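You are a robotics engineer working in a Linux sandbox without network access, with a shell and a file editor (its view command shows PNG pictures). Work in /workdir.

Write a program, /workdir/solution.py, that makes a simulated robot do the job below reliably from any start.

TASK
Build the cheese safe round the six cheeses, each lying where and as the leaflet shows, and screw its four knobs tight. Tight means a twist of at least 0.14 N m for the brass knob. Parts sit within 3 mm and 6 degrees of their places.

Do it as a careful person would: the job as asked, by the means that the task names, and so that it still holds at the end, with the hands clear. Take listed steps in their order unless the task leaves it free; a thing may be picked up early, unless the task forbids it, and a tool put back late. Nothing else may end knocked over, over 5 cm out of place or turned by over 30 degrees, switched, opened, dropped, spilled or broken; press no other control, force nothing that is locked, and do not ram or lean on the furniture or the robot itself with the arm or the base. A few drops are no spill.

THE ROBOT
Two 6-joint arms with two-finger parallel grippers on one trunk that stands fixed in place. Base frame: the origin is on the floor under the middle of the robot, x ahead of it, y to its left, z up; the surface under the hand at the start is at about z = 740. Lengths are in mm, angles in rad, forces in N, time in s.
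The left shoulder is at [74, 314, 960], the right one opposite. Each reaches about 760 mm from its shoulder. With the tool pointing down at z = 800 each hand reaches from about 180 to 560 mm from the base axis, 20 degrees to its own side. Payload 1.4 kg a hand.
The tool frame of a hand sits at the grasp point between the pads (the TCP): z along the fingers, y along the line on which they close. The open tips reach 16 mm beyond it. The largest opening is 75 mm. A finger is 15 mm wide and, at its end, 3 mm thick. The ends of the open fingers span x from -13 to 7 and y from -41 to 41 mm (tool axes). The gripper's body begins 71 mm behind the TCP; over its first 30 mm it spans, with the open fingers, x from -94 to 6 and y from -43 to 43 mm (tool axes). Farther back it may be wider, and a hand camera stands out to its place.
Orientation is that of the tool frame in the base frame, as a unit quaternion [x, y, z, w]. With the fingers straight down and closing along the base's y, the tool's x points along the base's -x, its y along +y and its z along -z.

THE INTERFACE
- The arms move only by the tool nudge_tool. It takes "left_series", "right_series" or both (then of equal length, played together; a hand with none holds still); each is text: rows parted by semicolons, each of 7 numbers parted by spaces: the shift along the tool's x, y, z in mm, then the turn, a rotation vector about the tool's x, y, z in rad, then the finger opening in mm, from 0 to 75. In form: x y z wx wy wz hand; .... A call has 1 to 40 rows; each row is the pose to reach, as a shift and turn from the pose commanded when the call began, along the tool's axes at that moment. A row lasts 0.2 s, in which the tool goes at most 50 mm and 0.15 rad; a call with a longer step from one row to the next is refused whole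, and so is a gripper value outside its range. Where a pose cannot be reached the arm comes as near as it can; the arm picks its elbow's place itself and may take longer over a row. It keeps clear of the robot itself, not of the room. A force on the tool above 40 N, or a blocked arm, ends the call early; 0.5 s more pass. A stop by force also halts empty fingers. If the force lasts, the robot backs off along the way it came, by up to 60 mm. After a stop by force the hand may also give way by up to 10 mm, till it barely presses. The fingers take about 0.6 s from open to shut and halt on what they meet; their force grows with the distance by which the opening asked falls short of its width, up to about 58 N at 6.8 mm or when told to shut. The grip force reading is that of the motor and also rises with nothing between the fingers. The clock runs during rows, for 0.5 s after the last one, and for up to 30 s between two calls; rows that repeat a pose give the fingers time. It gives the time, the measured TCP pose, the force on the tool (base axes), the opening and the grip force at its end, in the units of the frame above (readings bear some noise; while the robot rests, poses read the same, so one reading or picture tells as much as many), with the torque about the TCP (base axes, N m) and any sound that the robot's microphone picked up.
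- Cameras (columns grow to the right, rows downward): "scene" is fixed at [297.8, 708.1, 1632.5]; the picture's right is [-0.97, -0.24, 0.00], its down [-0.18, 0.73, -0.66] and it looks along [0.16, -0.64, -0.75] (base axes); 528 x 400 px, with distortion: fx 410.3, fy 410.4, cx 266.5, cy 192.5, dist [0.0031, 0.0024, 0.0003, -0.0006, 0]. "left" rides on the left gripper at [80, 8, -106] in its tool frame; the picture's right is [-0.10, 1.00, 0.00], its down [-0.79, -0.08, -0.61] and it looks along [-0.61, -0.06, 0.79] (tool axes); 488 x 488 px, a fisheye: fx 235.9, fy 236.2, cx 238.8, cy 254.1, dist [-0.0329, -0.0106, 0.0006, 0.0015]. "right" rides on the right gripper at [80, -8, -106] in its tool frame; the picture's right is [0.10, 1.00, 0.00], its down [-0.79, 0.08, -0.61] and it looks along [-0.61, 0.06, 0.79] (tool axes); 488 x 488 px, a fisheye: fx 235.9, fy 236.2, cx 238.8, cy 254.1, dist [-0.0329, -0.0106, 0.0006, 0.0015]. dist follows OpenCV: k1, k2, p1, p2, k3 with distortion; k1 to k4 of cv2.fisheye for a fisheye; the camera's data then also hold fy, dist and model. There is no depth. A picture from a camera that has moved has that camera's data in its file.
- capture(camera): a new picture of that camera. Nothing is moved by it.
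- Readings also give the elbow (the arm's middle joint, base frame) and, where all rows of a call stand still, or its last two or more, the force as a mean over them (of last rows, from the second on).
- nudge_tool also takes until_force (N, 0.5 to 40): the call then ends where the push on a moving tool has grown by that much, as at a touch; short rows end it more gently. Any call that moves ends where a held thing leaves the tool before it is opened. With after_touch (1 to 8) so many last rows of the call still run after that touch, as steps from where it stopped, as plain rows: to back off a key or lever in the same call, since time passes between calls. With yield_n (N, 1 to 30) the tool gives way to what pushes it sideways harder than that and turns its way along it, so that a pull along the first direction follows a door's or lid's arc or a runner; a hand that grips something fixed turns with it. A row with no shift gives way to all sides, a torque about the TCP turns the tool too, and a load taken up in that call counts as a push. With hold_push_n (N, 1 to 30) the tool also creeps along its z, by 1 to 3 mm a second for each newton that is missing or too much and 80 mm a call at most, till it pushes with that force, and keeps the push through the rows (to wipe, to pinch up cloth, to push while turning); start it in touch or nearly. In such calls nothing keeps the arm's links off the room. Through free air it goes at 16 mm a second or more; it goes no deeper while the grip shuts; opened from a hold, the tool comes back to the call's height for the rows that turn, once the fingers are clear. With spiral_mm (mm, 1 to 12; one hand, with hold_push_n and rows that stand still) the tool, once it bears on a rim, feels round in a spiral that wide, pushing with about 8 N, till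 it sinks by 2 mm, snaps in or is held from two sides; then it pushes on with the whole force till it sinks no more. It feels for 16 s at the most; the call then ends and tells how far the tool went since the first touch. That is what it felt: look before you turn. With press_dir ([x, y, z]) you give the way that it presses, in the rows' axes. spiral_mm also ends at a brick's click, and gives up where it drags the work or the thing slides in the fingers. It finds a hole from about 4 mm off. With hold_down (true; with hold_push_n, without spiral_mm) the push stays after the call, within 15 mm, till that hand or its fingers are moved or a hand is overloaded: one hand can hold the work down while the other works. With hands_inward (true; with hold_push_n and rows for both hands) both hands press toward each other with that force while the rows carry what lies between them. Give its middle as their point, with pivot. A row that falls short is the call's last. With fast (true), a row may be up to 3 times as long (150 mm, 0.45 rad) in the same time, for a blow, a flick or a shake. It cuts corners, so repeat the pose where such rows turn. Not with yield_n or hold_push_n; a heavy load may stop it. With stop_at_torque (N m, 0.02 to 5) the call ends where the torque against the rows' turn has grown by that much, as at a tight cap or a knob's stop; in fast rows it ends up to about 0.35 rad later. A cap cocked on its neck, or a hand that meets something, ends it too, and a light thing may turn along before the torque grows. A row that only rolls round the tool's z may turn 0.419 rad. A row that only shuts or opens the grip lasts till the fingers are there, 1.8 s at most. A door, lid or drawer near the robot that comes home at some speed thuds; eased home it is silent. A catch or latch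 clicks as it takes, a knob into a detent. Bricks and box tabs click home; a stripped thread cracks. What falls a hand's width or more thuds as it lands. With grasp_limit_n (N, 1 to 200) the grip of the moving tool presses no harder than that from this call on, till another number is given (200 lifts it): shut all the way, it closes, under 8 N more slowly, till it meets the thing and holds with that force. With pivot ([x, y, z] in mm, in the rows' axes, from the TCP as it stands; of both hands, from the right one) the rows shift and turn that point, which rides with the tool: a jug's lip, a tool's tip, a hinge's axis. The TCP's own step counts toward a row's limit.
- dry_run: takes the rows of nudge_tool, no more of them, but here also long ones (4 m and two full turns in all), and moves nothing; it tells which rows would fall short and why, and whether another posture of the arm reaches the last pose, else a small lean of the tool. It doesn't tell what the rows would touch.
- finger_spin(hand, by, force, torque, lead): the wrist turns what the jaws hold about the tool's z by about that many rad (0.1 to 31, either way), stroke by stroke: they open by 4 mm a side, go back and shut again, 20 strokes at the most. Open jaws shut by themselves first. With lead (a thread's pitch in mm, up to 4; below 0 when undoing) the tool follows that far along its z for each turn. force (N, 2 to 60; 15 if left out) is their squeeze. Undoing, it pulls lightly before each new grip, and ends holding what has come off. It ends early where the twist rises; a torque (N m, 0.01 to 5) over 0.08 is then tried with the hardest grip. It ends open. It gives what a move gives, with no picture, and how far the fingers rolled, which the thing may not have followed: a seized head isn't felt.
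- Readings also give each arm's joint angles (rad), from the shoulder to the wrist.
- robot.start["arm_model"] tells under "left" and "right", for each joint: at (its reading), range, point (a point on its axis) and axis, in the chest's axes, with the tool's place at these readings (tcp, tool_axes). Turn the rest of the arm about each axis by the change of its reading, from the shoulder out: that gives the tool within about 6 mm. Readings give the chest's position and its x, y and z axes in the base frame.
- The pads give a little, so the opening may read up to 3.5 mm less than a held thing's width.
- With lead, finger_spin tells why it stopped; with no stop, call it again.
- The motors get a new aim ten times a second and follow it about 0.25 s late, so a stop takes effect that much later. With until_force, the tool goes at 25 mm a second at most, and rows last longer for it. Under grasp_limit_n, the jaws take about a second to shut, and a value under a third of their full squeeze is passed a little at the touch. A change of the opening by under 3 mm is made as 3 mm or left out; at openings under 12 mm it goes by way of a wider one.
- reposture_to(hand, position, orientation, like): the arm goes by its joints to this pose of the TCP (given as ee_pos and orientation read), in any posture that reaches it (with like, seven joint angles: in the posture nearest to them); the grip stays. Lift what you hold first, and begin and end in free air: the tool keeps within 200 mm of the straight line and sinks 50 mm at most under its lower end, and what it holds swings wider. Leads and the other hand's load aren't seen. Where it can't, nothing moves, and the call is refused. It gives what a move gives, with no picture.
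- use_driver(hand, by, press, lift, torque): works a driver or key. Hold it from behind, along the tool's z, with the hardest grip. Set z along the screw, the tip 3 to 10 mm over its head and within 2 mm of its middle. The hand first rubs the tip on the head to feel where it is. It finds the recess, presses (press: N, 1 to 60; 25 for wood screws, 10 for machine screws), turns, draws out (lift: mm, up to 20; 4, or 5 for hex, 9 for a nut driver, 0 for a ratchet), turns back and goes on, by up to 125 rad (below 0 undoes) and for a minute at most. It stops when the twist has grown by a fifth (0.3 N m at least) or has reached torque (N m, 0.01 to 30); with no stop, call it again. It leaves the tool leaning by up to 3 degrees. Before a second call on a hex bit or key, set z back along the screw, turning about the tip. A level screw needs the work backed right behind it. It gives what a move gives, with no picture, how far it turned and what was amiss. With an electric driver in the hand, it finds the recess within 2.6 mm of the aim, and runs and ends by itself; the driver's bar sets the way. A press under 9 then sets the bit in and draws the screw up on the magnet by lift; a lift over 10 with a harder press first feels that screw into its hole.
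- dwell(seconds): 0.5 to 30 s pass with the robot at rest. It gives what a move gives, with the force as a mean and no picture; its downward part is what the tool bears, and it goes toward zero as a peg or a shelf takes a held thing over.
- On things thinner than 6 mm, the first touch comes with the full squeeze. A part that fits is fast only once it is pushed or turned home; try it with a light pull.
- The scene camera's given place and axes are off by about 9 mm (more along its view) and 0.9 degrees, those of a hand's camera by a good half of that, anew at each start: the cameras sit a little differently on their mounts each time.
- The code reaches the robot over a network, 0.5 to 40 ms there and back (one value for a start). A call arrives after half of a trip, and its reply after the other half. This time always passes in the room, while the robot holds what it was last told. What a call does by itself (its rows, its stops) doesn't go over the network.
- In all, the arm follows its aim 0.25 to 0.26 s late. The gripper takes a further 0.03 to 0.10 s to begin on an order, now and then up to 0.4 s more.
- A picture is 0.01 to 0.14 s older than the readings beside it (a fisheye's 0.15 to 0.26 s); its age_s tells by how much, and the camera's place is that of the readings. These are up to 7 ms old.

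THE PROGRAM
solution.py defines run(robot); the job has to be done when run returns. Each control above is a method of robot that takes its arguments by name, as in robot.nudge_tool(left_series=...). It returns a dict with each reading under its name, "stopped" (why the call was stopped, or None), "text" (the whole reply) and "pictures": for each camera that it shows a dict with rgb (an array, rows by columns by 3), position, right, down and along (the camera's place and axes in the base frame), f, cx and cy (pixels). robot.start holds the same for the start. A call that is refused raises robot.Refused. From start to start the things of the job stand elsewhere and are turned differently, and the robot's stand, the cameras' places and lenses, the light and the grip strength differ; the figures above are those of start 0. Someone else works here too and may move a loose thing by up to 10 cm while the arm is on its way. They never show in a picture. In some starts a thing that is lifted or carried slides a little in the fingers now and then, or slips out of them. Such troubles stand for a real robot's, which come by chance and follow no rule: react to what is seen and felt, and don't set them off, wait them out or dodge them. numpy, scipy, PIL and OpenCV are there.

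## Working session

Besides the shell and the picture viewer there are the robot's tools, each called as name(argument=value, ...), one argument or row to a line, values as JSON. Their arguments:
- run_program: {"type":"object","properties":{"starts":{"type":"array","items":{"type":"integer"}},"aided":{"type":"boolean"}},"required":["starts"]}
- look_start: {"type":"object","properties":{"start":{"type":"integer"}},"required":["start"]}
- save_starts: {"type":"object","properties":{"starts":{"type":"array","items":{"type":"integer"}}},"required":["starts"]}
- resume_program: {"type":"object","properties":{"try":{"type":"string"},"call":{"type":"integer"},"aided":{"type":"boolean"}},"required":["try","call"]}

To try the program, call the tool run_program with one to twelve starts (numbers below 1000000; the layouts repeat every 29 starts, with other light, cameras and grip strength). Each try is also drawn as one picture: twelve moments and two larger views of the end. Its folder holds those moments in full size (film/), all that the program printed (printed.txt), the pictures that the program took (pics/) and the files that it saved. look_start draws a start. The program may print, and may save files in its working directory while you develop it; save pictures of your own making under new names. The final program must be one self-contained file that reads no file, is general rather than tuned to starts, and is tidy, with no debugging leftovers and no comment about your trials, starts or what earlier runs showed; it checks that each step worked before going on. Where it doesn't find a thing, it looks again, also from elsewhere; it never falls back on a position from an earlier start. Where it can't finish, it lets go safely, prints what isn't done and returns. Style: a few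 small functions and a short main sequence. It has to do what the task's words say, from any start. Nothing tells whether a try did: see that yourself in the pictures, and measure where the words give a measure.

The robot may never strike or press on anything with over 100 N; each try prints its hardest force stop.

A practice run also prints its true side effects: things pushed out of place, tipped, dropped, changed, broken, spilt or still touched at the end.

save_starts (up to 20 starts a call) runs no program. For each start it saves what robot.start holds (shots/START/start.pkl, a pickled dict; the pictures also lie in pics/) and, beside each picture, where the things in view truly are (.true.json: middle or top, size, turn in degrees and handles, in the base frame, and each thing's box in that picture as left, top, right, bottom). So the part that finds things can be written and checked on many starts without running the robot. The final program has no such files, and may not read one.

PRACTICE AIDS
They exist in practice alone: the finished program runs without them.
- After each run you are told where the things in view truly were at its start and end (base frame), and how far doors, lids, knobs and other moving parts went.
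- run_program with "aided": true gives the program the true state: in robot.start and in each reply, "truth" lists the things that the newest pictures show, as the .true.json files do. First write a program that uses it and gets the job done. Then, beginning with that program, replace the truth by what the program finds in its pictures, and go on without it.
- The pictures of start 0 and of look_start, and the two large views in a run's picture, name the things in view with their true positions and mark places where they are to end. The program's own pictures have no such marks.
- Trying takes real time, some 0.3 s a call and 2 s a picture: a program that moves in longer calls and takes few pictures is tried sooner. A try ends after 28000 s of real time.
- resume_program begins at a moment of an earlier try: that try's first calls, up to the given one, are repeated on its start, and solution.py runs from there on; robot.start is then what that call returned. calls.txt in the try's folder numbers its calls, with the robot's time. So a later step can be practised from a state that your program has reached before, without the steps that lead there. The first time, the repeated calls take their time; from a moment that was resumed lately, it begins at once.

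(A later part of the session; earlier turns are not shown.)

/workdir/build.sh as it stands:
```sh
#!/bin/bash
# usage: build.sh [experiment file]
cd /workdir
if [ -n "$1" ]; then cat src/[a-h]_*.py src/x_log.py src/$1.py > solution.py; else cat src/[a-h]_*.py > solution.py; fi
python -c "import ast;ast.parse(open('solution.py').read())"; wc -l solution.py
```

run_program(
  starts=[0,5,10,13,20,23],
  aided=true,
)

```text
start 0: the program crashed; ended at 50 s after 27 calls; force stops 0; side effects: none; picture: runs/034_start0/film.png
truly, at the start (base frame, mm): marble base middle [688.0, 15.0, 752.0], turned 176.0 degrees; grooved post middle [494.0, 318.0, 820.0], turned 89.0 degrees; grooved post middle [493.0, 268.0, 820.0], turned 89.0 degrees; grooved post middle [492.0, 218.0, 820.0], turned 89.0 degrees; grooved post middle [492.0, 168.0, 820.0], turned 89.0 degrees; short gauze panel middle [573.0, 240.0, 800.0], turned -90.0 degrees; short gauze panel middle [611.0, 240.0, 800.0], turned -90.0 degrees; long gauze panel middle [649.0, 240.0, 800.0], turned -90.0 degrees; long gauze panel middle [687.0, 240.0, 800.0], turned -90.0 degrees; slatted shelf middle [450.0, -453.0, 768.0], turned -79.0 degrees; wooden roof middle [652.0, -372.0, 758.0], turned -86.0 degrees; round white cheese middle [382.0, 12.0, 757.0], turned 42.0 degrees; pyramid cheese middle [488.0, -164.0, 759.0], turned -23.0 degrees; round yellow cheese middle [667.0, -190.0, 753.0], turned 17.0 degrees; heart cheese middle [461.0, -298.0, 752.0], turned -179.0 degrees; log cheese middle [486.0, -50.0, 754.0], turned 41.0 degrees
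truly, at the end (base frame, mm): marble base middle [688.0, 15.0, 752.0], turned 176.0 degrees; grooved post middle [494.0, 318.0, 820.0], turned 89.0 degrees; grooved post middle [493.0, 268.0, 820.0], turned 89.0 degrees; grooved post middle [492.0, 218.0, 820.0], turned 89.0 degrees; grooved post middle [492.0, 168.0, 820.0], turned 89.0 degrees; short gauze panel middle [573.0, 240.0, 800.0], turned -90.0 degrees; short gauze panel middle [611.0, 240.0, 800.0], turned -90.0 degrees; long gauze panel middle [649.0, 240.0, 800.0], turned -90.0 degrees; long gauze panel middle [687.0, 240.0, 800.0], turned -90.0 degrees; slatted shelf middle [450.0, -453.0, 768.0], turned -79.0 degrees; wooden roof middle [652.0, -372.0, 758.0], turned -86.0 degrees; round white cheese middle [382.0, 12.0, 757.0], turned 42.0 degrees; pyramid cheese middle [488.0, -164.0, 759.0], turned -23.0 degrees; round yellow cheese middle [667.0, -190.0, 753.0], turned 17.0 degrees; heart cheese middle [461.0, -298.0, 752.0], turned -179.0 degrees; log cheese middle [486.0, -50.0, 754.0], turned 41.0 degrees
igma=lying(30, 8))
    ~~~~^^^^^^^^^^^^^^^^^^^^^^^^^^^^^^^^^^^^^^^^^
  File "solution.py", line 819, in find
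    note("  offers", [(o[2], round(o[1], 2), o[4][:2, 3].round()) for o in sorted(offers, key=lambda o: -o[0])[:3 * len(things)] if len(things) < 4])
    ~~~~^^^^^^^^^^^^^^^^^^^^^^^^^^^^^^^^^^^^^^^^^^^^^^^^^^^^^^^^^^^^^^^^^^^^^^^^^^^^^^^^^^^^^^^^^^^^^^^^^^^^^^^^^^^^^^^^^^^^^^^^^^^^^^^^^^^^^^^^^^^^^
  File "solution.py", line 1978, in note
    print("[%4d %5.0f]" % (Spy.robot.n, Spy.t), *[round(float(x), 2) if isinstance(x, (float, np.floating)) else x for x in a], file=f)
    ~~~~~^^^^^^^^^^^^^^^^^^^^^^^^^^^^^^^^^^^^^^^^^^^^^^^^^^^^^^^^^^^^^^^^^^^^^^^^^^^^^^^^^^^^^^^^^^^^^^^^^^^^^^^^^^^^^^^^^^^^^^^^^^^^^^
TypeError: print() got an unexpected keyword argument 'file'

During handling of the above exception, another exception occurred:

Traceback (most recent call last):
  File "solution.py", line 2016, in run
    import traceback; note(traceback.format_exc())
                      ~~~~^^^^^^^^^^^^^^^^^^^^^^^^
  File "solution.py", line 1978, in note
    print("[%4d %5.0f]" % (Spy.robot.n, Spy.t), *[round(float(x), 2) if isinstance(x, (float, np.floating)) else x for x in a], file=f)
    ~~~~~^^^^^^^^^^^^^^^^^^^^^^^^^^^^^^^^^^^^^^^^^^^^^^^^^^^^^^^^^^^^^^^^^^^^^^^^^^^^^^^^^^^^^^^^^^^^^^^^^^^^^^^^^^^^^^^^^^^^^^^^^^^^^^
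TypeError: print() got an unexpected keyword argument 'file'

During handling of the above exception, another exception occurred:

Traceback (most recent call last):
  File "solution.py", line 2018, in run
    pickle.dump(robot.log[1:], open("log.pkl", "wb")); note("real time", time.time() - T0, "cpu", time.process_time(), "MB", __import__("resource").getrusage(0).ru_maxrss // 1024)
                                                       ~~~~^^^^^^^^^^^^^^^^^^^^^^^^^^^^^^^^^^^^^^^^^^^^^^^^^^^^^^^^^^^^^^^^^^^^^^^^^^^^^^^^^^^^^^^^^^^^^^^^^^^^^^^^^^^^^^^^^^^^^^^^
  File "solution.py", line 1978, in note
    print("[%4d %5.0f]" % (Spy.robot.n, Spy.t), *[round(float(x), 2) if isinstance(x, (float, np.floating)) else x for x in a], file=f)
    ~~~~~^^^^^^^^^^^^^^^^^^^^^^^^^^^^^^^^^^^^^^^^^^^^^^^^^^^^^^^^^^^^^^^^^^^^^^^^^^^^^^^^^^^^^^^^^^^^^^^^^^^^^^^^^^^^^^^^^^^^^^^^^^^^^^
TypeError: print() got an unexpected keyword argument 'file'

start 5: the program crashed; ended at 50 s after 27 calls; force stops 0; side effects: none; picture: runs/034_start5/film.png
truly, at the start (base frame, mm): marble base middle [611.0, 11.0, 752.0], turned -173.0 degrees; grooved post middle [327.0, 410.0, 820.0], turned 92.0 degrees; grooved post middle [329.0, 360.0, 820.0], turned 92.0 degrees; grooved post middle [331.0, 310.0, 820.0], turned 92.0 degrees; grooved post middle [333.0, 260.0, 820.0], turned 92.0 degrees; short gauze panel middle [550.0, 313.0, 800.0], turned -94.0 degrees; short gauze panel middle [588.0, 311.0, 800.0], turned -94.0 degrees; long gauze panel middle [626.0, 309.0, 800.0], turned -94.0 degrees; long gauze panel middle [664.0, 306.0, 800.0], turned -94.0 degrees; slatted shelf middle [328.0, -374.0, 768.0], turned -92.0 degrees; wooden roof middle [522.0, -396.0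, 758.0], turned -98.0 degrees; round white cheese middle [293.0, 51.0, 757.0], turned -46.0 degrees; pyramid cheese middle [362.0, -236.0, 759.0], turned -39.0 degrees; round yellow cheese middle [552.0, -198.0, 753.0], turned -53.0 degrees; heart cheese middle [442.0, -185.0, 752.0], turned 78.0 degrees; log cheese middle [313.0, -53.0, 754.0], turned 52.0 degrees
truly, at the end (base frame, mm): marble base middle [611.0, 11.0, 752.0], turned -173.0 degrees; grooved post middle [327.0, 410.0, 820.0], turned 92.0 degrees; grooved post middle [329.0, 360.0, 820.0], turned 92.0 degrees; grooved post middle [331.0, 310.0, 820.0], turned 92.0 degrees; grooved post middle [333.0, 260.0, 820.0], turned 92.0 degrees; short gauze panel middle [550.0, 313.0, 800.0], turned -94.0 degrees; short gauze panel middle [588.0, 311.0, 800.0], turned -94.0 degrees; long gauze panel middle [626.0, 309.0, 800.0], turned -94.0 degrees; long gauze panel middle [664.0, 306.0, 800.0], turned -94.0 degrees; slatted shelf middle [328.0, -374.0, 768.0], turned -92.0 degrees; wooden roof middle [522.0, -396.0, 758.0], turned -98.0 degrees; round white cheese middle [293.0, 51.0, 757.0], turned -46.0 degrees; pyramid cheese middle [362.0, -236.0, 759.0], turned -39.0 degrees; round yellow cheese middle [552.0, -198.0, 753.0], turned -53.0 degrees; heart cheese middle [442.0, -185.0, 752.0], turned 78.0 degrees; log cheese middle [313.0, -53.0, 754.0], turned 52.0 degrees
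igma=lying(30, 8))
    ~~~~^^^^^^^^^^^^^^^^^^^^^^^^^^^^^^^^^^^^^^^^^
  File "solution.py", line 819, in find
    note("  offers", [(o[2], round(o[1], 2), o[4][:2, 3].round()) for o in sorted(offers, key=lambda o: -o[0])[:3 * len(things)] if len(things) < 4])
    ~~~~^^^^^^^^^^^^^^^^^^^^^^^^^^^^^^^^^^^^^^^^^^^^^^^^^^^^^^^^^^^^^^^^^^^^^^^^^^^^^^^^^^^^^^^^^^^^^^^^^^^^^^^^^^^^^^^^^^^^^^^^^^^^^^^^^^^^^^^^^^^^^
  File "solution.py", line 1978, in note
    print("[%4d %5.0f]" % (Spy.robot.n, Spy.t), *[round(float(x), 2) if isinstance(x, (float, np.floating)) else x for x in a], file=f)
    ~~~~~^^^^^^^^^^^^^^^^^^^^^^^^^^^^^^^^^^^^^^^^^^^^^^^^^^^^^^^^^^^^^^^^^^^^^^^^^^^^^^^^^^^^^^^^^^^^^^^^^^^^^^^^^^^^^^^^^^^^^^^^^^^^^^
TypeError: print() got an unexpected keyword argument 'file'

During handling of the above exception, another exception occurred:

Traceback (most recent call last):
  File "solution.py", line 2016, in run
    import traceback; note(traceback.format_exc())
                      ~~~~^^^^^^^^^^^^^^^^^^^^^^^^
  File "solution.py", line 1978, in note
    print("[%4d %5.0f]" % (Spy.robot.n, Spy.t), *[round(float(x), 2) if isinstance(x, (float, np.floating)) else x for x in a], file=f)
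    ~~~~~^^^^^^^^^^^^^^^^^^^^^^^^^^^^^^^^^^^^^^^^^^^^^^^^^^^^^^^^^^^^^^^^^^^^^^^^^^^^^^^^^^^^^^^^^^^^^^^^^^^^^^^^^^^^^^^^^^^^^^^^^^^^^^
TypeError: print() got an unexpected keyword argument 'file'

During handling of the above exception, another exception occurred:

Traceback (most recent call last):
  File "solution.py", line 2018, in run
    pickle.dump(robot.log[1:], open("log.pkl", "wb")); note("real time", time.time() - T0, "cpu", time.process_time(), "MB", __import__("resource").getrusage(0).ru_maxrss // 1024)
                                                       ~~~~^^^^^^^^^^^^^^^^^^^^^^^^^^^^^^^^^^^^^^^^^^^^^^^^^^^^^^^^^^^^^^^^^^^^^^^^^^^^^^^^^^^^^^^^^^^^^^^^^^^^^^^^^^^^^^^^^^^^^^^^
  File "solution.py", line 1978, in note
    print("[%4d %5.0f]" % (Spy.robot.n, Spy.t), *[round(float(x), 2) if isinstance(x, (float, np.floating)) else x for x in a], file=f)
    ~~~~~^^^^^^^^^^^^^^^^^^^^^^^^^^^^^^^^^^^^^^^^^^^^^^^^^^^^^^^^^^^^^^^^^^^^^^^^^^^^^^^^^^^^^^^^^^^^^^^^^^^^^^^^^^^^^^^^^^^^^^^^^^^^^^
TypeError: print() got an unexpected keyword argument 'file'

start 10: the program crashed; ended at 51 s after 27 calls; force stops 0; side effects: none; picture: runs/034_start10/film.png
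truly, at the start (base frame, mm): marble base middle [678.0, -27.0, 752.0], turned 82.0 degrees; grooved post middle [441.0, 386.0, 820.0], turned 78.0 degrees; grooved post middle [430.0, 337.0, 820.0], turned 78.0 degrees; grooved post middle [420.0, 288.0, 820.0], turned 78.0 degrees; grooved post middle [410.0, 239.0, 820.0], turned 78.0 degrees; short gauze panel middle [516.0, 241.0, 800.0], turned -91.0 degrees; short gauze panel middle [554.0, 241.0, 800.0], turned -91.0 degrees; long gauze panel middle [592.0, 240.0, 800.0], turned -91.0 degrees; long gauze panel middle [630.0, 240.0, 800.0], turned -91.0 degrees; slatted shelf middle [370.0, -295.0, 768.0], turned -88.0 degrees; wooden roof middle [555.0, -361.0, 758.0], turned -96.0 degrees; round white cheese middle [721.0, 181.0, 757.0], turned -145.0 degrees; pyramid cheese middle [512.0, 48.0, 759.0], turned -173.0 degrees; round yellow cheese middle [479.0, -149.0, 753.0], turned -31.0 degrees; heart cheese middle [354.0, -39.0, 752.0], turned 140.0 degrees; log cheese middle [501.0, -74.0, 754.0], turned -68.0 degrees
truly, at the end (base frame, mm): marble base middle [678.0, -27.0, 752.0], turned 82.0 degrees; grooved post middle [441.0, 386.0, 820.0], turned 78.0 degrees; grooved post middle [430.0, 337.0, 820.0], turned 78.0 degrees; grooved post middle [420.0, 288.0, 820.0], turned 78.0 degrees; grooved post middle [410.0, 239.0, 820.0], turned 78.0 degrees; short gauze panel middle [516.0, 241.0, 800.0], turned -91.0 degrees; short gauze panel middle [554.0, 241.0, 800.0], turned -91.0 degrees; long gauze panel middle [592.0, 240.0, 800.0], turned -91.0 degrees; long gauze panel middle [630.0, 240.0, 800.0], turned -91.0 degrees; slatted shelf middle [370.0, -295.0, 768.0], turned -88.0 degrees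; wooden roof middle [555.0, -361.0, 758.0], turned -96.0 degrees; round white cheese middle [721.0, 181.0, 757.0], turned -145.0 degrees; pyramid cheese middle [512.0, 48.0, 759.0], turned -173.0 degrees; round yellow cheese middle [479.0, -149.0, 753.0], turned -31.0 degrees; heart cheese middle [354.0, -39.0, 752.0], turned 140.0 degrees; log cheese middle [501.0, -74.0, 754.0], turned -68.0 degrees
igma=lying(30, 8))
    ~~~~^^^^^^^^^^^^^^^^^^^^^^^^^^^^^^^^^^^^^^^^^
  File "solution.py", line 819, in find
    note("  offers", [(o[2], round(o[1], 2), o[4][:2, 3].round()) for o in sorted(offers, key=lambda o: -o[0])[:3 * len(things)] if len(things) < 4])
    ~~~~^^^^^^^^^^^^^^^^^^^^^^^^^^^^^^^^^^^^^^^^^^^^^^^^^^^^^^^^^^^^^^^^^^^^^^^^^^^^^^^^^^^^^^^^^^^^^^^^^^^^^^^^^^^^^^^^^^^^^^^^^^^^^^^^^^^^^^^^^^^^^
  File "solution.py", line 1978, in note
    print("[%4d %5.0f]" % (Spy.robot.n, Spy.t), *[round(float(x), 2) if isinstance(x, (float, np.floating)) else x for x in a], file=f)
    ~~~~~^^^^^^^^^^^^^^^^^^^^^^^^^^^^^^^^^^^^^^^^^^^^^^^^^^^^^^^^^^^^^^^^^^^^^^^^^^^^^^^^^^^^^^^^^^^^^^^^^^^^^^^^^^^^^^^^^^^^^^^^^^^^^^
TypeError: print() got an unexpected keyword argument 'file'

During handling of the above exception, another exception occurred:

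Traceback (most recent call last):
  File "solution.py", line 2016, in run
    import traceback; note(traceback.format_exc())
                      ~~~~^^^^^^^^^^^^^^^^^^^^^^^^
  File "solution.py", line 1978, in note
    print("[%4d %5.0f]" % (Spy.robot.n, Spy.t), *[round(float(x), 2) if isinstance(x, (float, np.floating)) else x for x in a], file=f)
    ~~~~~^^^^^^^^^^^^^^^^^^^^^^^^^^^^^^^^^^^^^^^^^^^^^^^^^^^^^^^^^^^^^^^^^^^^^^^^^^^^^^^^^^^^^^^^^^^^^^^^^^^^^^^^^^^^^^^^^^^^^^^^^^^^^^
TypeError: print() got an unexpected keyword argument 'file'

During handling of the above exception, another exception occurred:

Traceback (most recent call last):
  File "solution.py", line 2018, in run
    pickle.dump(robot.log[1:], open("log.pkl", "wb")); note("real time", time.time() - T0, "cpu", time.process_time(), "MB", __import__("resource").getrusage(0).ru_maxrss // 1024)
                                                       ~~~~^^^^^^^^^^^^^^^^^^^^^^^^^^^^^^^^^^^^^^^^^^^^^^^^^^^^^^^^^^^^^^^^^^^^^^^^^^^^^^^^^^^^^^^^^^^^^^^^^^^^^^^^^^^^^^^^^^^^^^^^
  File "solution.py", line 1978, in note
    print("[%4d %5.0f]" % (Spy.robot.n, Spy.t), *[round(float(x), 2) if isinstance(x, (float, np.floating)) else x for x in a], file=f)
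    ~~~~~^^^^^^^^^^^^^^^^^^^^^^^^^^^^^^^^^^^^^^^^^^^^^^^^^^^^^^^^^^^^^^^^^^^^^^^^^^^^^^^^^^^^^^^^^^^^^^^^^^^^^^^^^^^^^^^^^^^^^^^^^^^^^^
TypeError: print() got an unexpected keyword argument 'file'

start 13: the program crashed; ended at 51 s after 27 calls; force stops 0; side effects: none; picture: runs/034_start13/film.png
truly, at the start (base frame, mm): marble base middle [646.0, -74.0, 752.0], turned 178.0 degrees; grooved post middle [433.0, 309.0, 820.0], turned 90.0 degrees; grooved post middle [433.0, 259.0, 820.0], turned 90.0 degrees; grooved post middle [433.0, 209.0, 820.0], turned 90.0 degrees; grooved post middle [433.0, 159.0, 820.0], turned 90.0 degrees; short gauze panel middle [565.0, 160.0, 800.0], turned -67.0 degrees; short gauze panel middle [600.0, 175.0, 800.0], turned -67.0 degrees; long gauze panel middle [635.0, 190.0, 800.0], turned -67.0 degrees; long gauze panel middle [670.0, 204.0, 800.0], turned -67.0 degrees; slatted shelf middle [416.0, -578.0, 768.0], turned 89.0 degrees; wooden roof middle [558.0, -376.0, 758.0], turned 2.0 degrees; round white cheese middle [364.0, 208.0, 757.0], turned 96.0 degrees; pyramid cheese middle [341.0, 116.0, 759.0], turned 112.0 degrees; round yellow cheese middle [317.0, -258.0, 753.0], turned 4.0 degrees; heart cheese middle [386.0, -240.0, 752.0], turned 94.0 degrees; log cheese middle [426.0, -11.0, 754.0], turned -28.0 degrees
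truly, at the end (base frame, mm): marble base middle [646.0, -74.0, 752.0], turned 178.0 degrees; grooved post middle [433.0, 309.0, 820.0], turned 90.0 degrees; grooved post middle [433.0, 259.0, 820.0], turned 90.0 degrees; grooved post middle [433.0, 209.0, 820.0], turned 90.0 degrees; grooved post middle [433.0, 159.0, 820.0], turned 90.0 degrees; short gauze panel middle [565.0, 160.0, 800.0], turned -67.0 degrees; short gauze panel middle [600.0, 175.0, 800.0], turned -67.0 degrees; long gauze panel middle [635.0, 190.0, 800.0], turned -67.0 degrees; long gauze panel middle [670.0, 204.0, 800.0], turned -67.0 degrees; slatted shelf middle [416.0, -578.0, 768.0], turned 89.0 degrees; wooden roof middle [558.0, -376.0, 758.0], turned 2.0 degrees; round white cheese middle [364.0, 208.0, 757.0], turned 96.0 degrees; pyramid cheese middle [341.0, 116.0, 759.0], turned 112.0 degrees; round yellow cheese middle [317.0, -258.0, 753.0], turned 4.0 degrees; heart cheese middle [386.0, -240.0, 752.0], turned 94.0 degrees; log cheese middle [426.0, -11.0, 754.0], turned -28.0 degrees
igma=lying(30, 8))
    ~~~~^^^^^^^^^^^^^^^^^^^^^^^^^^^^^^^^^^^^^^^^^
  File "solution.py", line 819, in find
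    note("  offers", [(o[2], round(o[1], 2), o[4][:2, 3].round()) for o in sorted(offers, key=lambda o: -o[0])[:3 * len(things)] if len(things) < 4])
    ~~~~^^^^^^^^^^^^^^^^^^^^^^^^^^^^^^^^^^^^^^^^^^^^^^^^^^^^^^^^^^^^^^^^^^^^^^^^^^^^^^^^^^^^^^^^^^^^^^^^^^^^^^^^^^^^^^^^^^^^^^^^^^^^^^^^^^^^^^^^^^^^^
  File "solution.py", line 1978, in note
    print("[%4d %5.0f]" % (Spy.robot.n, Spy.t), *[round(float(x), 2) if isinstance(x, (float, np.floating)) else x for x in a], file=f)
    ~~~~~^^^^^^^^^^^^^^^^^^^^^^^^^^^^^^^^^^^^^^^^^^^^^^^^^^^^^^^^^^^^^^^^^^^^^^^^^^^^^^^^^^^^^^^^^^^^^^^^^^^^^^^^^^^^^^^^^^^^^^^^^^^^^^
TypeError: print() got an unexpected keyword argument 'file'

During handling of the above exception, another exception occurred:

Traceback (most recent call last):
  File "solution.py", line 2016, in run
    import traceback; note(traceback.format_exc())
                      ~~~~^^^^^^^^^^^^^^^^^^^^^^^^
  File "solution.py", line 1978, in note
    print("[%4d %5.0f]" % (Spy.robot.n, Spy.t), *[round(float(x), 2) if isinstance(x, (float, np.floating)) else x for x in a], file=f)
    ~~~~~^^^^^^^^^^^^^^^^^^^^^^^^^^^^^^^^^^^^^^^^^^^^^^^^^^^^^^^^^^^^^^^^^^^^^^^^^^^^^^^^^^^^^^^^^^^^^^^^^^^^^^^^^^^^^^^^^^^^^^^^^^^^^^
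TypeError: print() got an unexpected keyword argument 'file'

During handling of the above exception, another exception occurred:

Traceback (most recent call last):
  File "solution.py", line 2018, in run
    pickle.dump(robot.log[1:], open("log.pkl", "wb")); note("real time", time.time() - T0, "cpu", time.process_time(), "MB", __import__("resource").getrusage(0).ru_maxrss // 1024)
                                                       ~~~~^^^^^^^^^^^^^^^^^^^^^^^^^^^^^^^^^^^^^^^^^^^^^^^^^^^^^^^^^^^^^^^^^^^^^^^^^^^^^^^^^^^^^^^^^^^^^^^^^^^^^^^^^^^^^^^^^^^^^^^^
  File "solution.py", line 1978, in note
    print("[%4d %5.0f]" % (Spy.robot.n, Spy.t), *[round(float(x), 2) if isinstance(x, (float, np.floating)) else x for x in a], file=f)
    ~~~~~^^^^^^^^^^^^^^^^^^^^^^^^^^^^^^^^^^^^^^^^^^^^^^^^^^^^^^^^^^^^^^^^^^^^^^^^^^^^^^^^^^^^^^^^^^^^^^^^^^^^^^^^^^^^^^^^^^^^^^^^^^^^^^
TypeError: print() got an unexpected keyword argument 'file'

start 20: the program crashed; ended at 49 s after 27 calls; force stops 0; side effects: none; picture: runs/034_start20/film.png
truly, at the start (base frame, mm): marble base middle [604.0, -155.0, 752.0], turned -90.0 degrees; grooved post middle [496.0, 273.0, 820.0], turned 75.0 degrees; grooved post middle [483.0, 224.0, 820.0], turned 75.0 degrees; grooved post middle [470.0, 176.0, 820.0], turned 75.0 degrees; grooved post middle [457.0, 128.0, 820.0], turned 75.0 degrees; short gauze panel middle [627.0, 139.0, 800.0], turned -65.0 degrees; short gauze panel middle [662.0, 155.0, 800.0], turned -65.0 degrees; long gauze panel middle [696.0, 171.0, 800.0], turned -65.0 degrees; long gauze panel middle [730.0, 187.0, 800.0], turned -65.0 degrees; slatted shelf middle [413.0, -534.0, 768.0], turned -88.0 degrees; wooden roof middle [616.0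, -439.0, 758.0], turned 87.0 degrees; round white cheese middle [381.0, 16.0, 757.0], turned 102.0 degrees; pyramid cheese middle [466.0, -396.0, 759.0], turned 26.0 degrees; round yellow cheese middle [747.0, -212.0, 753.0], turned 28.0 degrees; heart cheese middle [335.0, -300.0, 752.0], turned -51.0 degrees; log cheese middle [483.0, 26.0, 754.0], turned -82.0 degrees
truly, at the end (base frame, mm): marble base middle [604.0, -155.0, 752.0], turned -90.0 degrees; grooved post middle [496.0, 273.0, 820.0], turned 75.0 degrees; grooved post middle [483.0, 224.0, 820.0], turned 75.0 degrees; grooved post middle [470.0, 176.0, 820.0], turned 75.0 degrees; grooved post middle [457.0, 128.0, 820.0], turned 75.0 degrees; short gauze panel middle [627.0, 139.0, 800.0], turned -65.0 degrees; short gauze panel middle [662.0, 155.0, 800.0], turned -65.0 degrees; long gauze panel middle [696.0, 171.0, 800.0], turned -65.0 degrees; long gauze panel middle [730.0, 187.0, 800.0], turned -65.0 degrees; slatted shelf middle [413.0, -534.0, 768.0], turned -88.0 degrees; wooden roof middle [616.0, -439.0, 758.0], turned 87.0 degrees; round white cheese middle [381.0, 16.0, 757.0], turned 102.0 degrees; pyramid cheese middle [466.0, -396.0, 759.0], turned 26.0 degrees; round yellow cheese middle [747.0, -212.0, 753.0], turned 28.0 degrees; heart cheese middle [335.0, -300.0, 752.0], turned -51.0 degrees; log cheese middle [483.0, 26.0, 754.0], turned -82.0 degrees
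igma=lying(30, 8))
    ~~~~^^^^^^^^^^^^^^^^^^^^^^^^^^^^^^^^^^^^^^^^^
  File "solution.py", line 819, in find
    note("  offers", [(o[2], round(o[1], 2), o[4][:2, 3].round()) for o in sorted(offers, key=lambda o: -o[0])[:3 * len(things)] if len(things) < 4])
    ~~~~^^^^^^^^^^^^^^^^^^^^^^^^^^^^^^^^^^^^^^^^^^^^^^^^^^^^^^^^^^^^^^^^^^^^^^^^^^^^^^^^^^^^^^^^^^^^^^^^^^^^^^^^^^^^^^^^^^^^^^^^^^^^^^^^^^^^^^^^^^^^^
  File "solution.py", line 1978, in note
    print("[%4d %5.0f]" % (Spy.robot.n, Spy.t), *[round(float(x), 2) if isinstance(x, (float, np.floating)) else x for x in a], file=f)
    ~~~~~^^^^^^^^^^^^^^^^^^^^^^^^^^^^^^^^^^^^^^^^^^^^^^^^^^^^^^^^^^^^^^^^^^^^^^^^^^^^^^^^^^^^^^^^^^^^^^^^^^^^^^^^^^^^^^^^^^^^^^^^^^^^^^
TypeError: print() got an unexpected keyword argument 'file'

During handling of the above exception, another exception occurred:

Traceback (most recent call last):
  File "solution.py", line 2016, in run
    import traceback; note(traceback.format_exc())
                      ~~~~^^^^^^^^^^^^^^^^^^^^^^^^
  File "solution.py", line 1978, in note
    print("[%4d %5.0f]" % (Spy.robot.n, Spy.t), *[round(float(x), 2) if isinstance(x, (float, np.floating)) else x for x in a], file=f)
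    ~~~~~^^^^^^^^^^^^^^^^^^^^^^^^^^^^^^^^^^^^^^^^^^^^^^^^^^^^^^^^^^^^^^^^^^^^^^^^^^^^^^^^^^^^^^^^^^^^^^^^^^^^^^^^^^^^^^^^^^^^^^^^^^^^^^
TypeError: print() got an unexpected keyword argument 'file'

During handling of the above exception, another exception occurred:

Traceback (most recent call last):
  File "solution.py", line 2018, in run
    pickle.dump(robot.log[1:], open("log.pkl", "wb")); note("real time", time.time() - T0, "cpu", time.process_time(), "MB", __import__("resource").getrusage(0).ru_maxrss // 1024)
                                                       ~~~~^^^^^^^^^^^^^^^^^^^^^^^^^^^^^^^^^^^^^^^^^^^^^^^^^^^^^^^^^^^^^^^^^^^^^^^^^^^^^^^^^^^^^^^^^^^^^^^^^^^^^^^^^^^^^^^^^^^^^^^^
  File "solution.py", line 1978, in note
    print("[%4d %5.0f]" % (Spy.robot.n, Spy.t), *[round(float(x), 2) if isinstance(x, (float, np.floating)) else x for x in a], file=f)
    ~~~~~^^^^^^^^^^^^^^^^^^^^^^^^^^^^^^^^^^^^^^^^^^^^^^^^^^^^^^^^^^^^^^^^^^^^^^^^^^^^^^^^^^^^^^^^^^^^^^^^^^^^^^^^^^^^^^^^^^^^^^^^^^^^^^
TypeError: print() got an unexpected keyword argument 'file'

start 23: the program crashed; ended at 49 s after 27 calls; force stops 0; side effects: none; picture: runs/034_start23/film.png
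truly, at the start (base frame, mm): marble base middle [664.0, -109.0, 752.0], turned -97.0 degrees; grooved post middle [473.0, 201.0, 820.0], turned 92.0 degrees; grooved post middle [475.0, 151.0, 820.0], turned 92.0 degrees; grooved post middle [477.0, 101.0, 820.0], turned 92.0 degrees; grooved post middle [479.0, 51.0, 820.0], turned 92.0 degrees; short gauze panel middle [598.0, 170.0, 800.0], turned -86.0 degrees; short gauze panel middle [636.0, 173.0, 800.0], turned -86.0 degrees; long gauze panel middle [674.0, 175.0, 800.0], turned -86.0 degrees; long gauze panel middle [712.0, 178.0, 800.0], turned -86.0 degrees; slatted shelf middle [411.0, -531.0, 768.0], turned -93.0 degrees; wooden roof middle [627.0, -532.0, 758.0], turned -107.0 degrees; round white cheese middle [458.0, -209.0, 757.0], turned -129.0 degrees; pyramid cheese middle [518.0, -312.0, 759.0], turned 131.0 degrees; round yellow cheese middle [380.0, -32.0, 753.0], turned 33.0 degrees; heart cheese middle [374.0, -354.0, 752.0], turned 115.0 degrees; log cheese middle [482.0, -32.0, 754.0], turned -63.0 degrees
truly, at the end (base frame, mm): marble base middle [664.0, -109.0, 752.0], turned -97.0 degrees; grooved post middle [473.0, 201.0, 820.0], turned 92.0 degrees; grooved post middle [475.0, 151.0, 820.0], turned 92.0 degrees; grooved post middle [477.0, 101.0, 820.0], turned 92.0 degrees; grooved post middle [479.0, 51.0, 820.0], turned 92.0 degrees; short gauze panel middle [598.0, 170.0, 800.0], turned -86.0 degrees; short gauze panel middle [636.0, 173.0, 800.0], turned -86.0 degrees; long gauze panel middle [674.0, 175.0, 800.0], turned -86.0 degrees; long gauze panel middle [712.0, 178.0, 800.0], turned -86.0 degrees; slatted shelf middle [411.0, -531.0, 768.0], turned -93.0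 degrees; wooden roof middle [627.0, -532.0, 758.0], turned -107.0 degrees; round white cheese middle [458.0, -209.0, 757.0], turned -129.0 degrees; pyramid cheese middle [518.0, -312.0, 759.0], turned 131.0 degrees; round yellow cheese middle [380.0, -32.0, 753.0], turned 33.0 degrees; heart cheese middle [374.0, -354.0, 752.0], turned 115.0 degrees; log cheese middle [482.0, -32.0, 754.0], turned -63.0 degrees
igma=lying(30, 8))
    ~~~~^^^^^^^^^^^^^^^^^^^^^^^^^^^^^^^^^^^^^^^^^
  File "solution.py", line 819, in find
    note("  offers", [(o[2], round(o[1], 2), o[4][:2, 3].round()) for o in sorted(offers, key=lambda o: -o[0])[:3 * len(things)] if len(things) < 4])
    ~~~~^^^^^^^^^^^^^^^^^^^^^^^^^^^^^^^^^^^^^^^^^^^^^^^^^^^^^^^^^^^^^^^^^^^^^^^^^^^^^^^^^^^^^^^^^^^^^^^^^^^^^^^^^^^^^^^^^^^^^^^^^^^^^^^^^^^^^^^^^^^^^
  File "solution.py", line 1978, in note
    print("[%4d %5.0f]" % (Spy.robot.n, Spy.t), *[round(float(x), 2) if isinstance(x, (float, np.floating)) else x for x in a], file=f)
    ~~~~~^^^^^^^^^^^^^^^^^^^^^^^^^^^^^^^^^^^^^^^^^^^^^^^^^^^^^^^^^^^^^^^^^^^^^^^^^^^^^^^^^^^^^^^^^^^^^^^^^^^^^^^^^^^^^^^^^^^^^^^^^^^^^^
TypeError: print() got an unexpected keyword argument 'file'

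During handling of the above exception, another exception occurred:

Traceback (most recent call last):
  File "solution.py", line 2016, in run
    import traceback; note(traceback.format_exc())
                      ~~~~^^^^^^^^^^^^^^^^^^^^^^^^
  File "solution.py", line 1978, in note
    print("[%4d %5.0f]" % (Spy.robot.n, Spy.t), *[round(float(x), 2) if isinstance(x, (float, np.floating)) else x for x in a], file=f)
    ~~~~~^^^^^^^^^^^^^^^^^^^^^^^^^^^^^^^^^^^^^^^^^^^^^^^^^^^^^^^^^^^^^^^^^^^^^^^^^^^^^^^^^^^^^^^^^^^^^^^^^^^^^^^^^^^^^^^^^^^^^^^^^^^^^^
TypeError: print() got an unexpected keyword argument 'file'

During handling of the above exception, another exception occurred:

Traceback (most recent call last):
  File "solution.py", line 2018, in run
    pickle.dump(robot.log[1:], open("log.pkl", "wb")); note("real time", time.time() - T0, "cpu", time.process_time(), "MB", __import__("resource").getrusage(0).ru_maxrss // 1024)
                                                       ~~~~^^^^^^^^^^^^^^^^^^^^^^^^^^^^^^^^^^^^^^^^^^^^^^^^^^^^^^^^^^^^^^^^^^^^^^^^^^^^^^^^^^^^^^^^^^^^^^^^^^^^^^^^^^^^^^^^^^^^^^^^
  File "solution.py", line 1978, in note
    print("[%4d %5.0f]" % (Spy.robot.n, Spy.t), *[round(float(x), 2) if isinstance(x, (float, np.floating)) else x for x in a], file=f)
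    ~~~~~^^^^^^^^^^^^^^^^^^^^^^^^^^^^^^^^^^^^^^^^^^^^^^^^^^^^^^^^^^^^^^^^^^^^^^^^^^^^^^^^^^^^^^^^^^^^^^^^^^^^^^^^^^^^^^^^^^^^^^^^^^^^^^
TypeError: print() got an unexpected keyword argument 'file'
```

```bash
cd /workdir && cat src/x_log.py && cat src/x2.py && cat go.sh && wc -l src/*.py
```

```text
import pickle, time, os, io, json
class Spy:
    def __init__(s, robot, n=0): s.r, s.start, s.Refused, s.log, s.n = robot, robot.start, robot.Refused, [robot.start], n
    def __getattr__(s, name):
        def call(**kw):
            s.n += 1
            r = getattr(s.r, name)(**kw); k = dict(r, call=name, args=kw, n=s.n)
            k.pop("pictures", None)
            if "t" in r: Spy.t = r["t"]
            if r.get("stopped") or "out of reach" in r.get("text", ""): note("!!", r.get("stopped"), [l for l in r["text"].split("\n") if "reach" in l])
            s.log.append(k); s.last = r; return r
        return call
Spy.t, Spy.robot = 0, None
T0 = time.time()
np.set_printoptions(precision=2, suppress=True, linewidth=200)
def note(*a):
    with open("notes.txt", "a") as f:
        print("[%4d %5.0f]" % (Spy.robot.n, Spy.t), *[round(float(x), 2) if isinstance(x, (float, np.floating)) else x for x in a], file=f)
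Picture.__getstate__ = lambda s: {k: v for k, v in s.__dict__.items() if k != "rgb"}
Picture.__setstate__ = lambda s, d: s.__dict__.update(d, rgb=cv2.GaussianBlur(d["raw"].astype(np.float32), (0, 0), 0.6))
class Dump(pickle.Pickler):
    def persistent_id(s, o):
        if isinstance(o, Spy): return "robot"
        if isinstance(o, dict) and "left_ee_pos" in o and "pictures" in o: return "start"
        if isinstance(o, Shape): return "shape:" + next(k for k, v in SHAPES.items() if v is o)
        if isinstance(o, type) and globals().get(o.__name__) is o and o.__module__ == Spy.__module__: return "class:" + o.__name__
class Load(pickle.Unpickler):
    def persistent_load(s, k):
        return Spy.robot if k == "robot" else getattr(Spy.robot, "start", None) if k == "start" else SHAPES[k[6:]] if k.startswith("shape:") else globals()[k[6:]]
def checkpoint(job, name):
    import gzip
    with gzip.open("ck_%s.pkl" % name, "wb", 1) as f: Dump(f).dump((Spy.robot.n, job))
    note("CHECKPOINT", name)
def restore(path):
    import gzip
    n, job = Load(gzip.open(path, "rb")).load()
    if Spy.robot: Spy.robot.n = n
    job.map_room(job.table)
    return job
def snap(picture, bodies):
    os.makedirs("snaps", exist_ok=True)
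    rows = []
    for b, (i, s) in visible_edges(picture, bodies, True).items():
        uv, nrm, J = edge_geometry(picture, b, i); o, w = search_edges(picture, uv, nrm, s, np.full(len(i), .7))
        rows.append((b.kind, uv.astype(np.float32), w.astype(np.float16)))
    pickle.dump((cv2.imencode(".jpg", picture.raw[..., ::-1], [1, 95])[1], rows), open("snaps/%04d.pkl" % Spy.robot.n, "wb"))
def brief(T):
    return np.append(T[:3, 3], rotvec(T[:3, :3]) / DEG).round(1)
def run(robot):
    conf = json.load(open("/workdir/tmp/conf.json"))
    Spy.robot = robot = Spy(robot)
    try:
        job = restore(conf["load"]) if conf.get("load") else None
        experiment(robot, job)
    except Exception:
        import traceback; note(traceback.format_exc())
    finally:
        pickle.dump(robot.log[1:], open("log.pkl", "wb")); note("real time", time.time() - T0, "cpu", time.process_time(), "MB", __import__("resource").getrusage(0).ru_maxrss // 1024)
def print(*a): note("PRINT", *a) if not str(a[0]).startswith("Trouble") else 0
def experiment(robot, job):
    stage = json.load(open("/workdir/tmp/conf.json")).get("load", "ck_none.pkl").split("ck_")[-1][:-4]
    if job is None:
        job = Job(robot); survey(job); checkpoint(job, "survey")
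    for arm in job.arms:
        arm.robot = robot; arm.__dict__.setdefault("blocked", []); arm.reply = robot.start if stage != "none" else arm.reply
    job.__dict__.setdefault("rack", job.things[4])
    job.site = job.base.pose()
    try:
        if stage in ("none", "survey", "cleared"):
            bring_base(job); checkpoint(job, "based")
        build(job)
        note("ALL DONE")
    except Hopeless as trouble:
        note("NOT DONE", trouble); checkpoint(job, "failed")
    stand_clear(job)
    for t in job.things:
        if t.parent is job.base: note("final", t.kind, brief(t.local()))
#!/bin/bash
# usage: go.sh experiment [run checkpoint [start]]
cd /workdir; ./build.sh $1 >/dev/null
if [ -n "$2" ]; then d=$(ls -d runs/$(printf %03d $2)_start${4:-*}); echo "{\"load\": \"/workdir/$d/ck_$3.pkl\"}" > tmp/conf.json; echo $d $(grep "CHECKPOINT $3\$" $d/notes.txt); else echo '{}' > tmp/conf.json; fi
   137 src/a_math.py
   199 src/b_shapes.py
   320 src/c_belief.py
    26 src/cam0.py
   164 src/d_find.py
    16 src/e1.py
   129 src/e_motion.py
   168 src/f_plan.py
   367 src/g_job.py
   474 src/h_main.py
    75 src/k.py
    35 src/x0.py
    22 src/x1.py
    18 src/x2.py
    57 src/x2_panels.py
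    77 src/x3.py
    16 src/x4.py
    61 src/x_log.py
  2361 total
```

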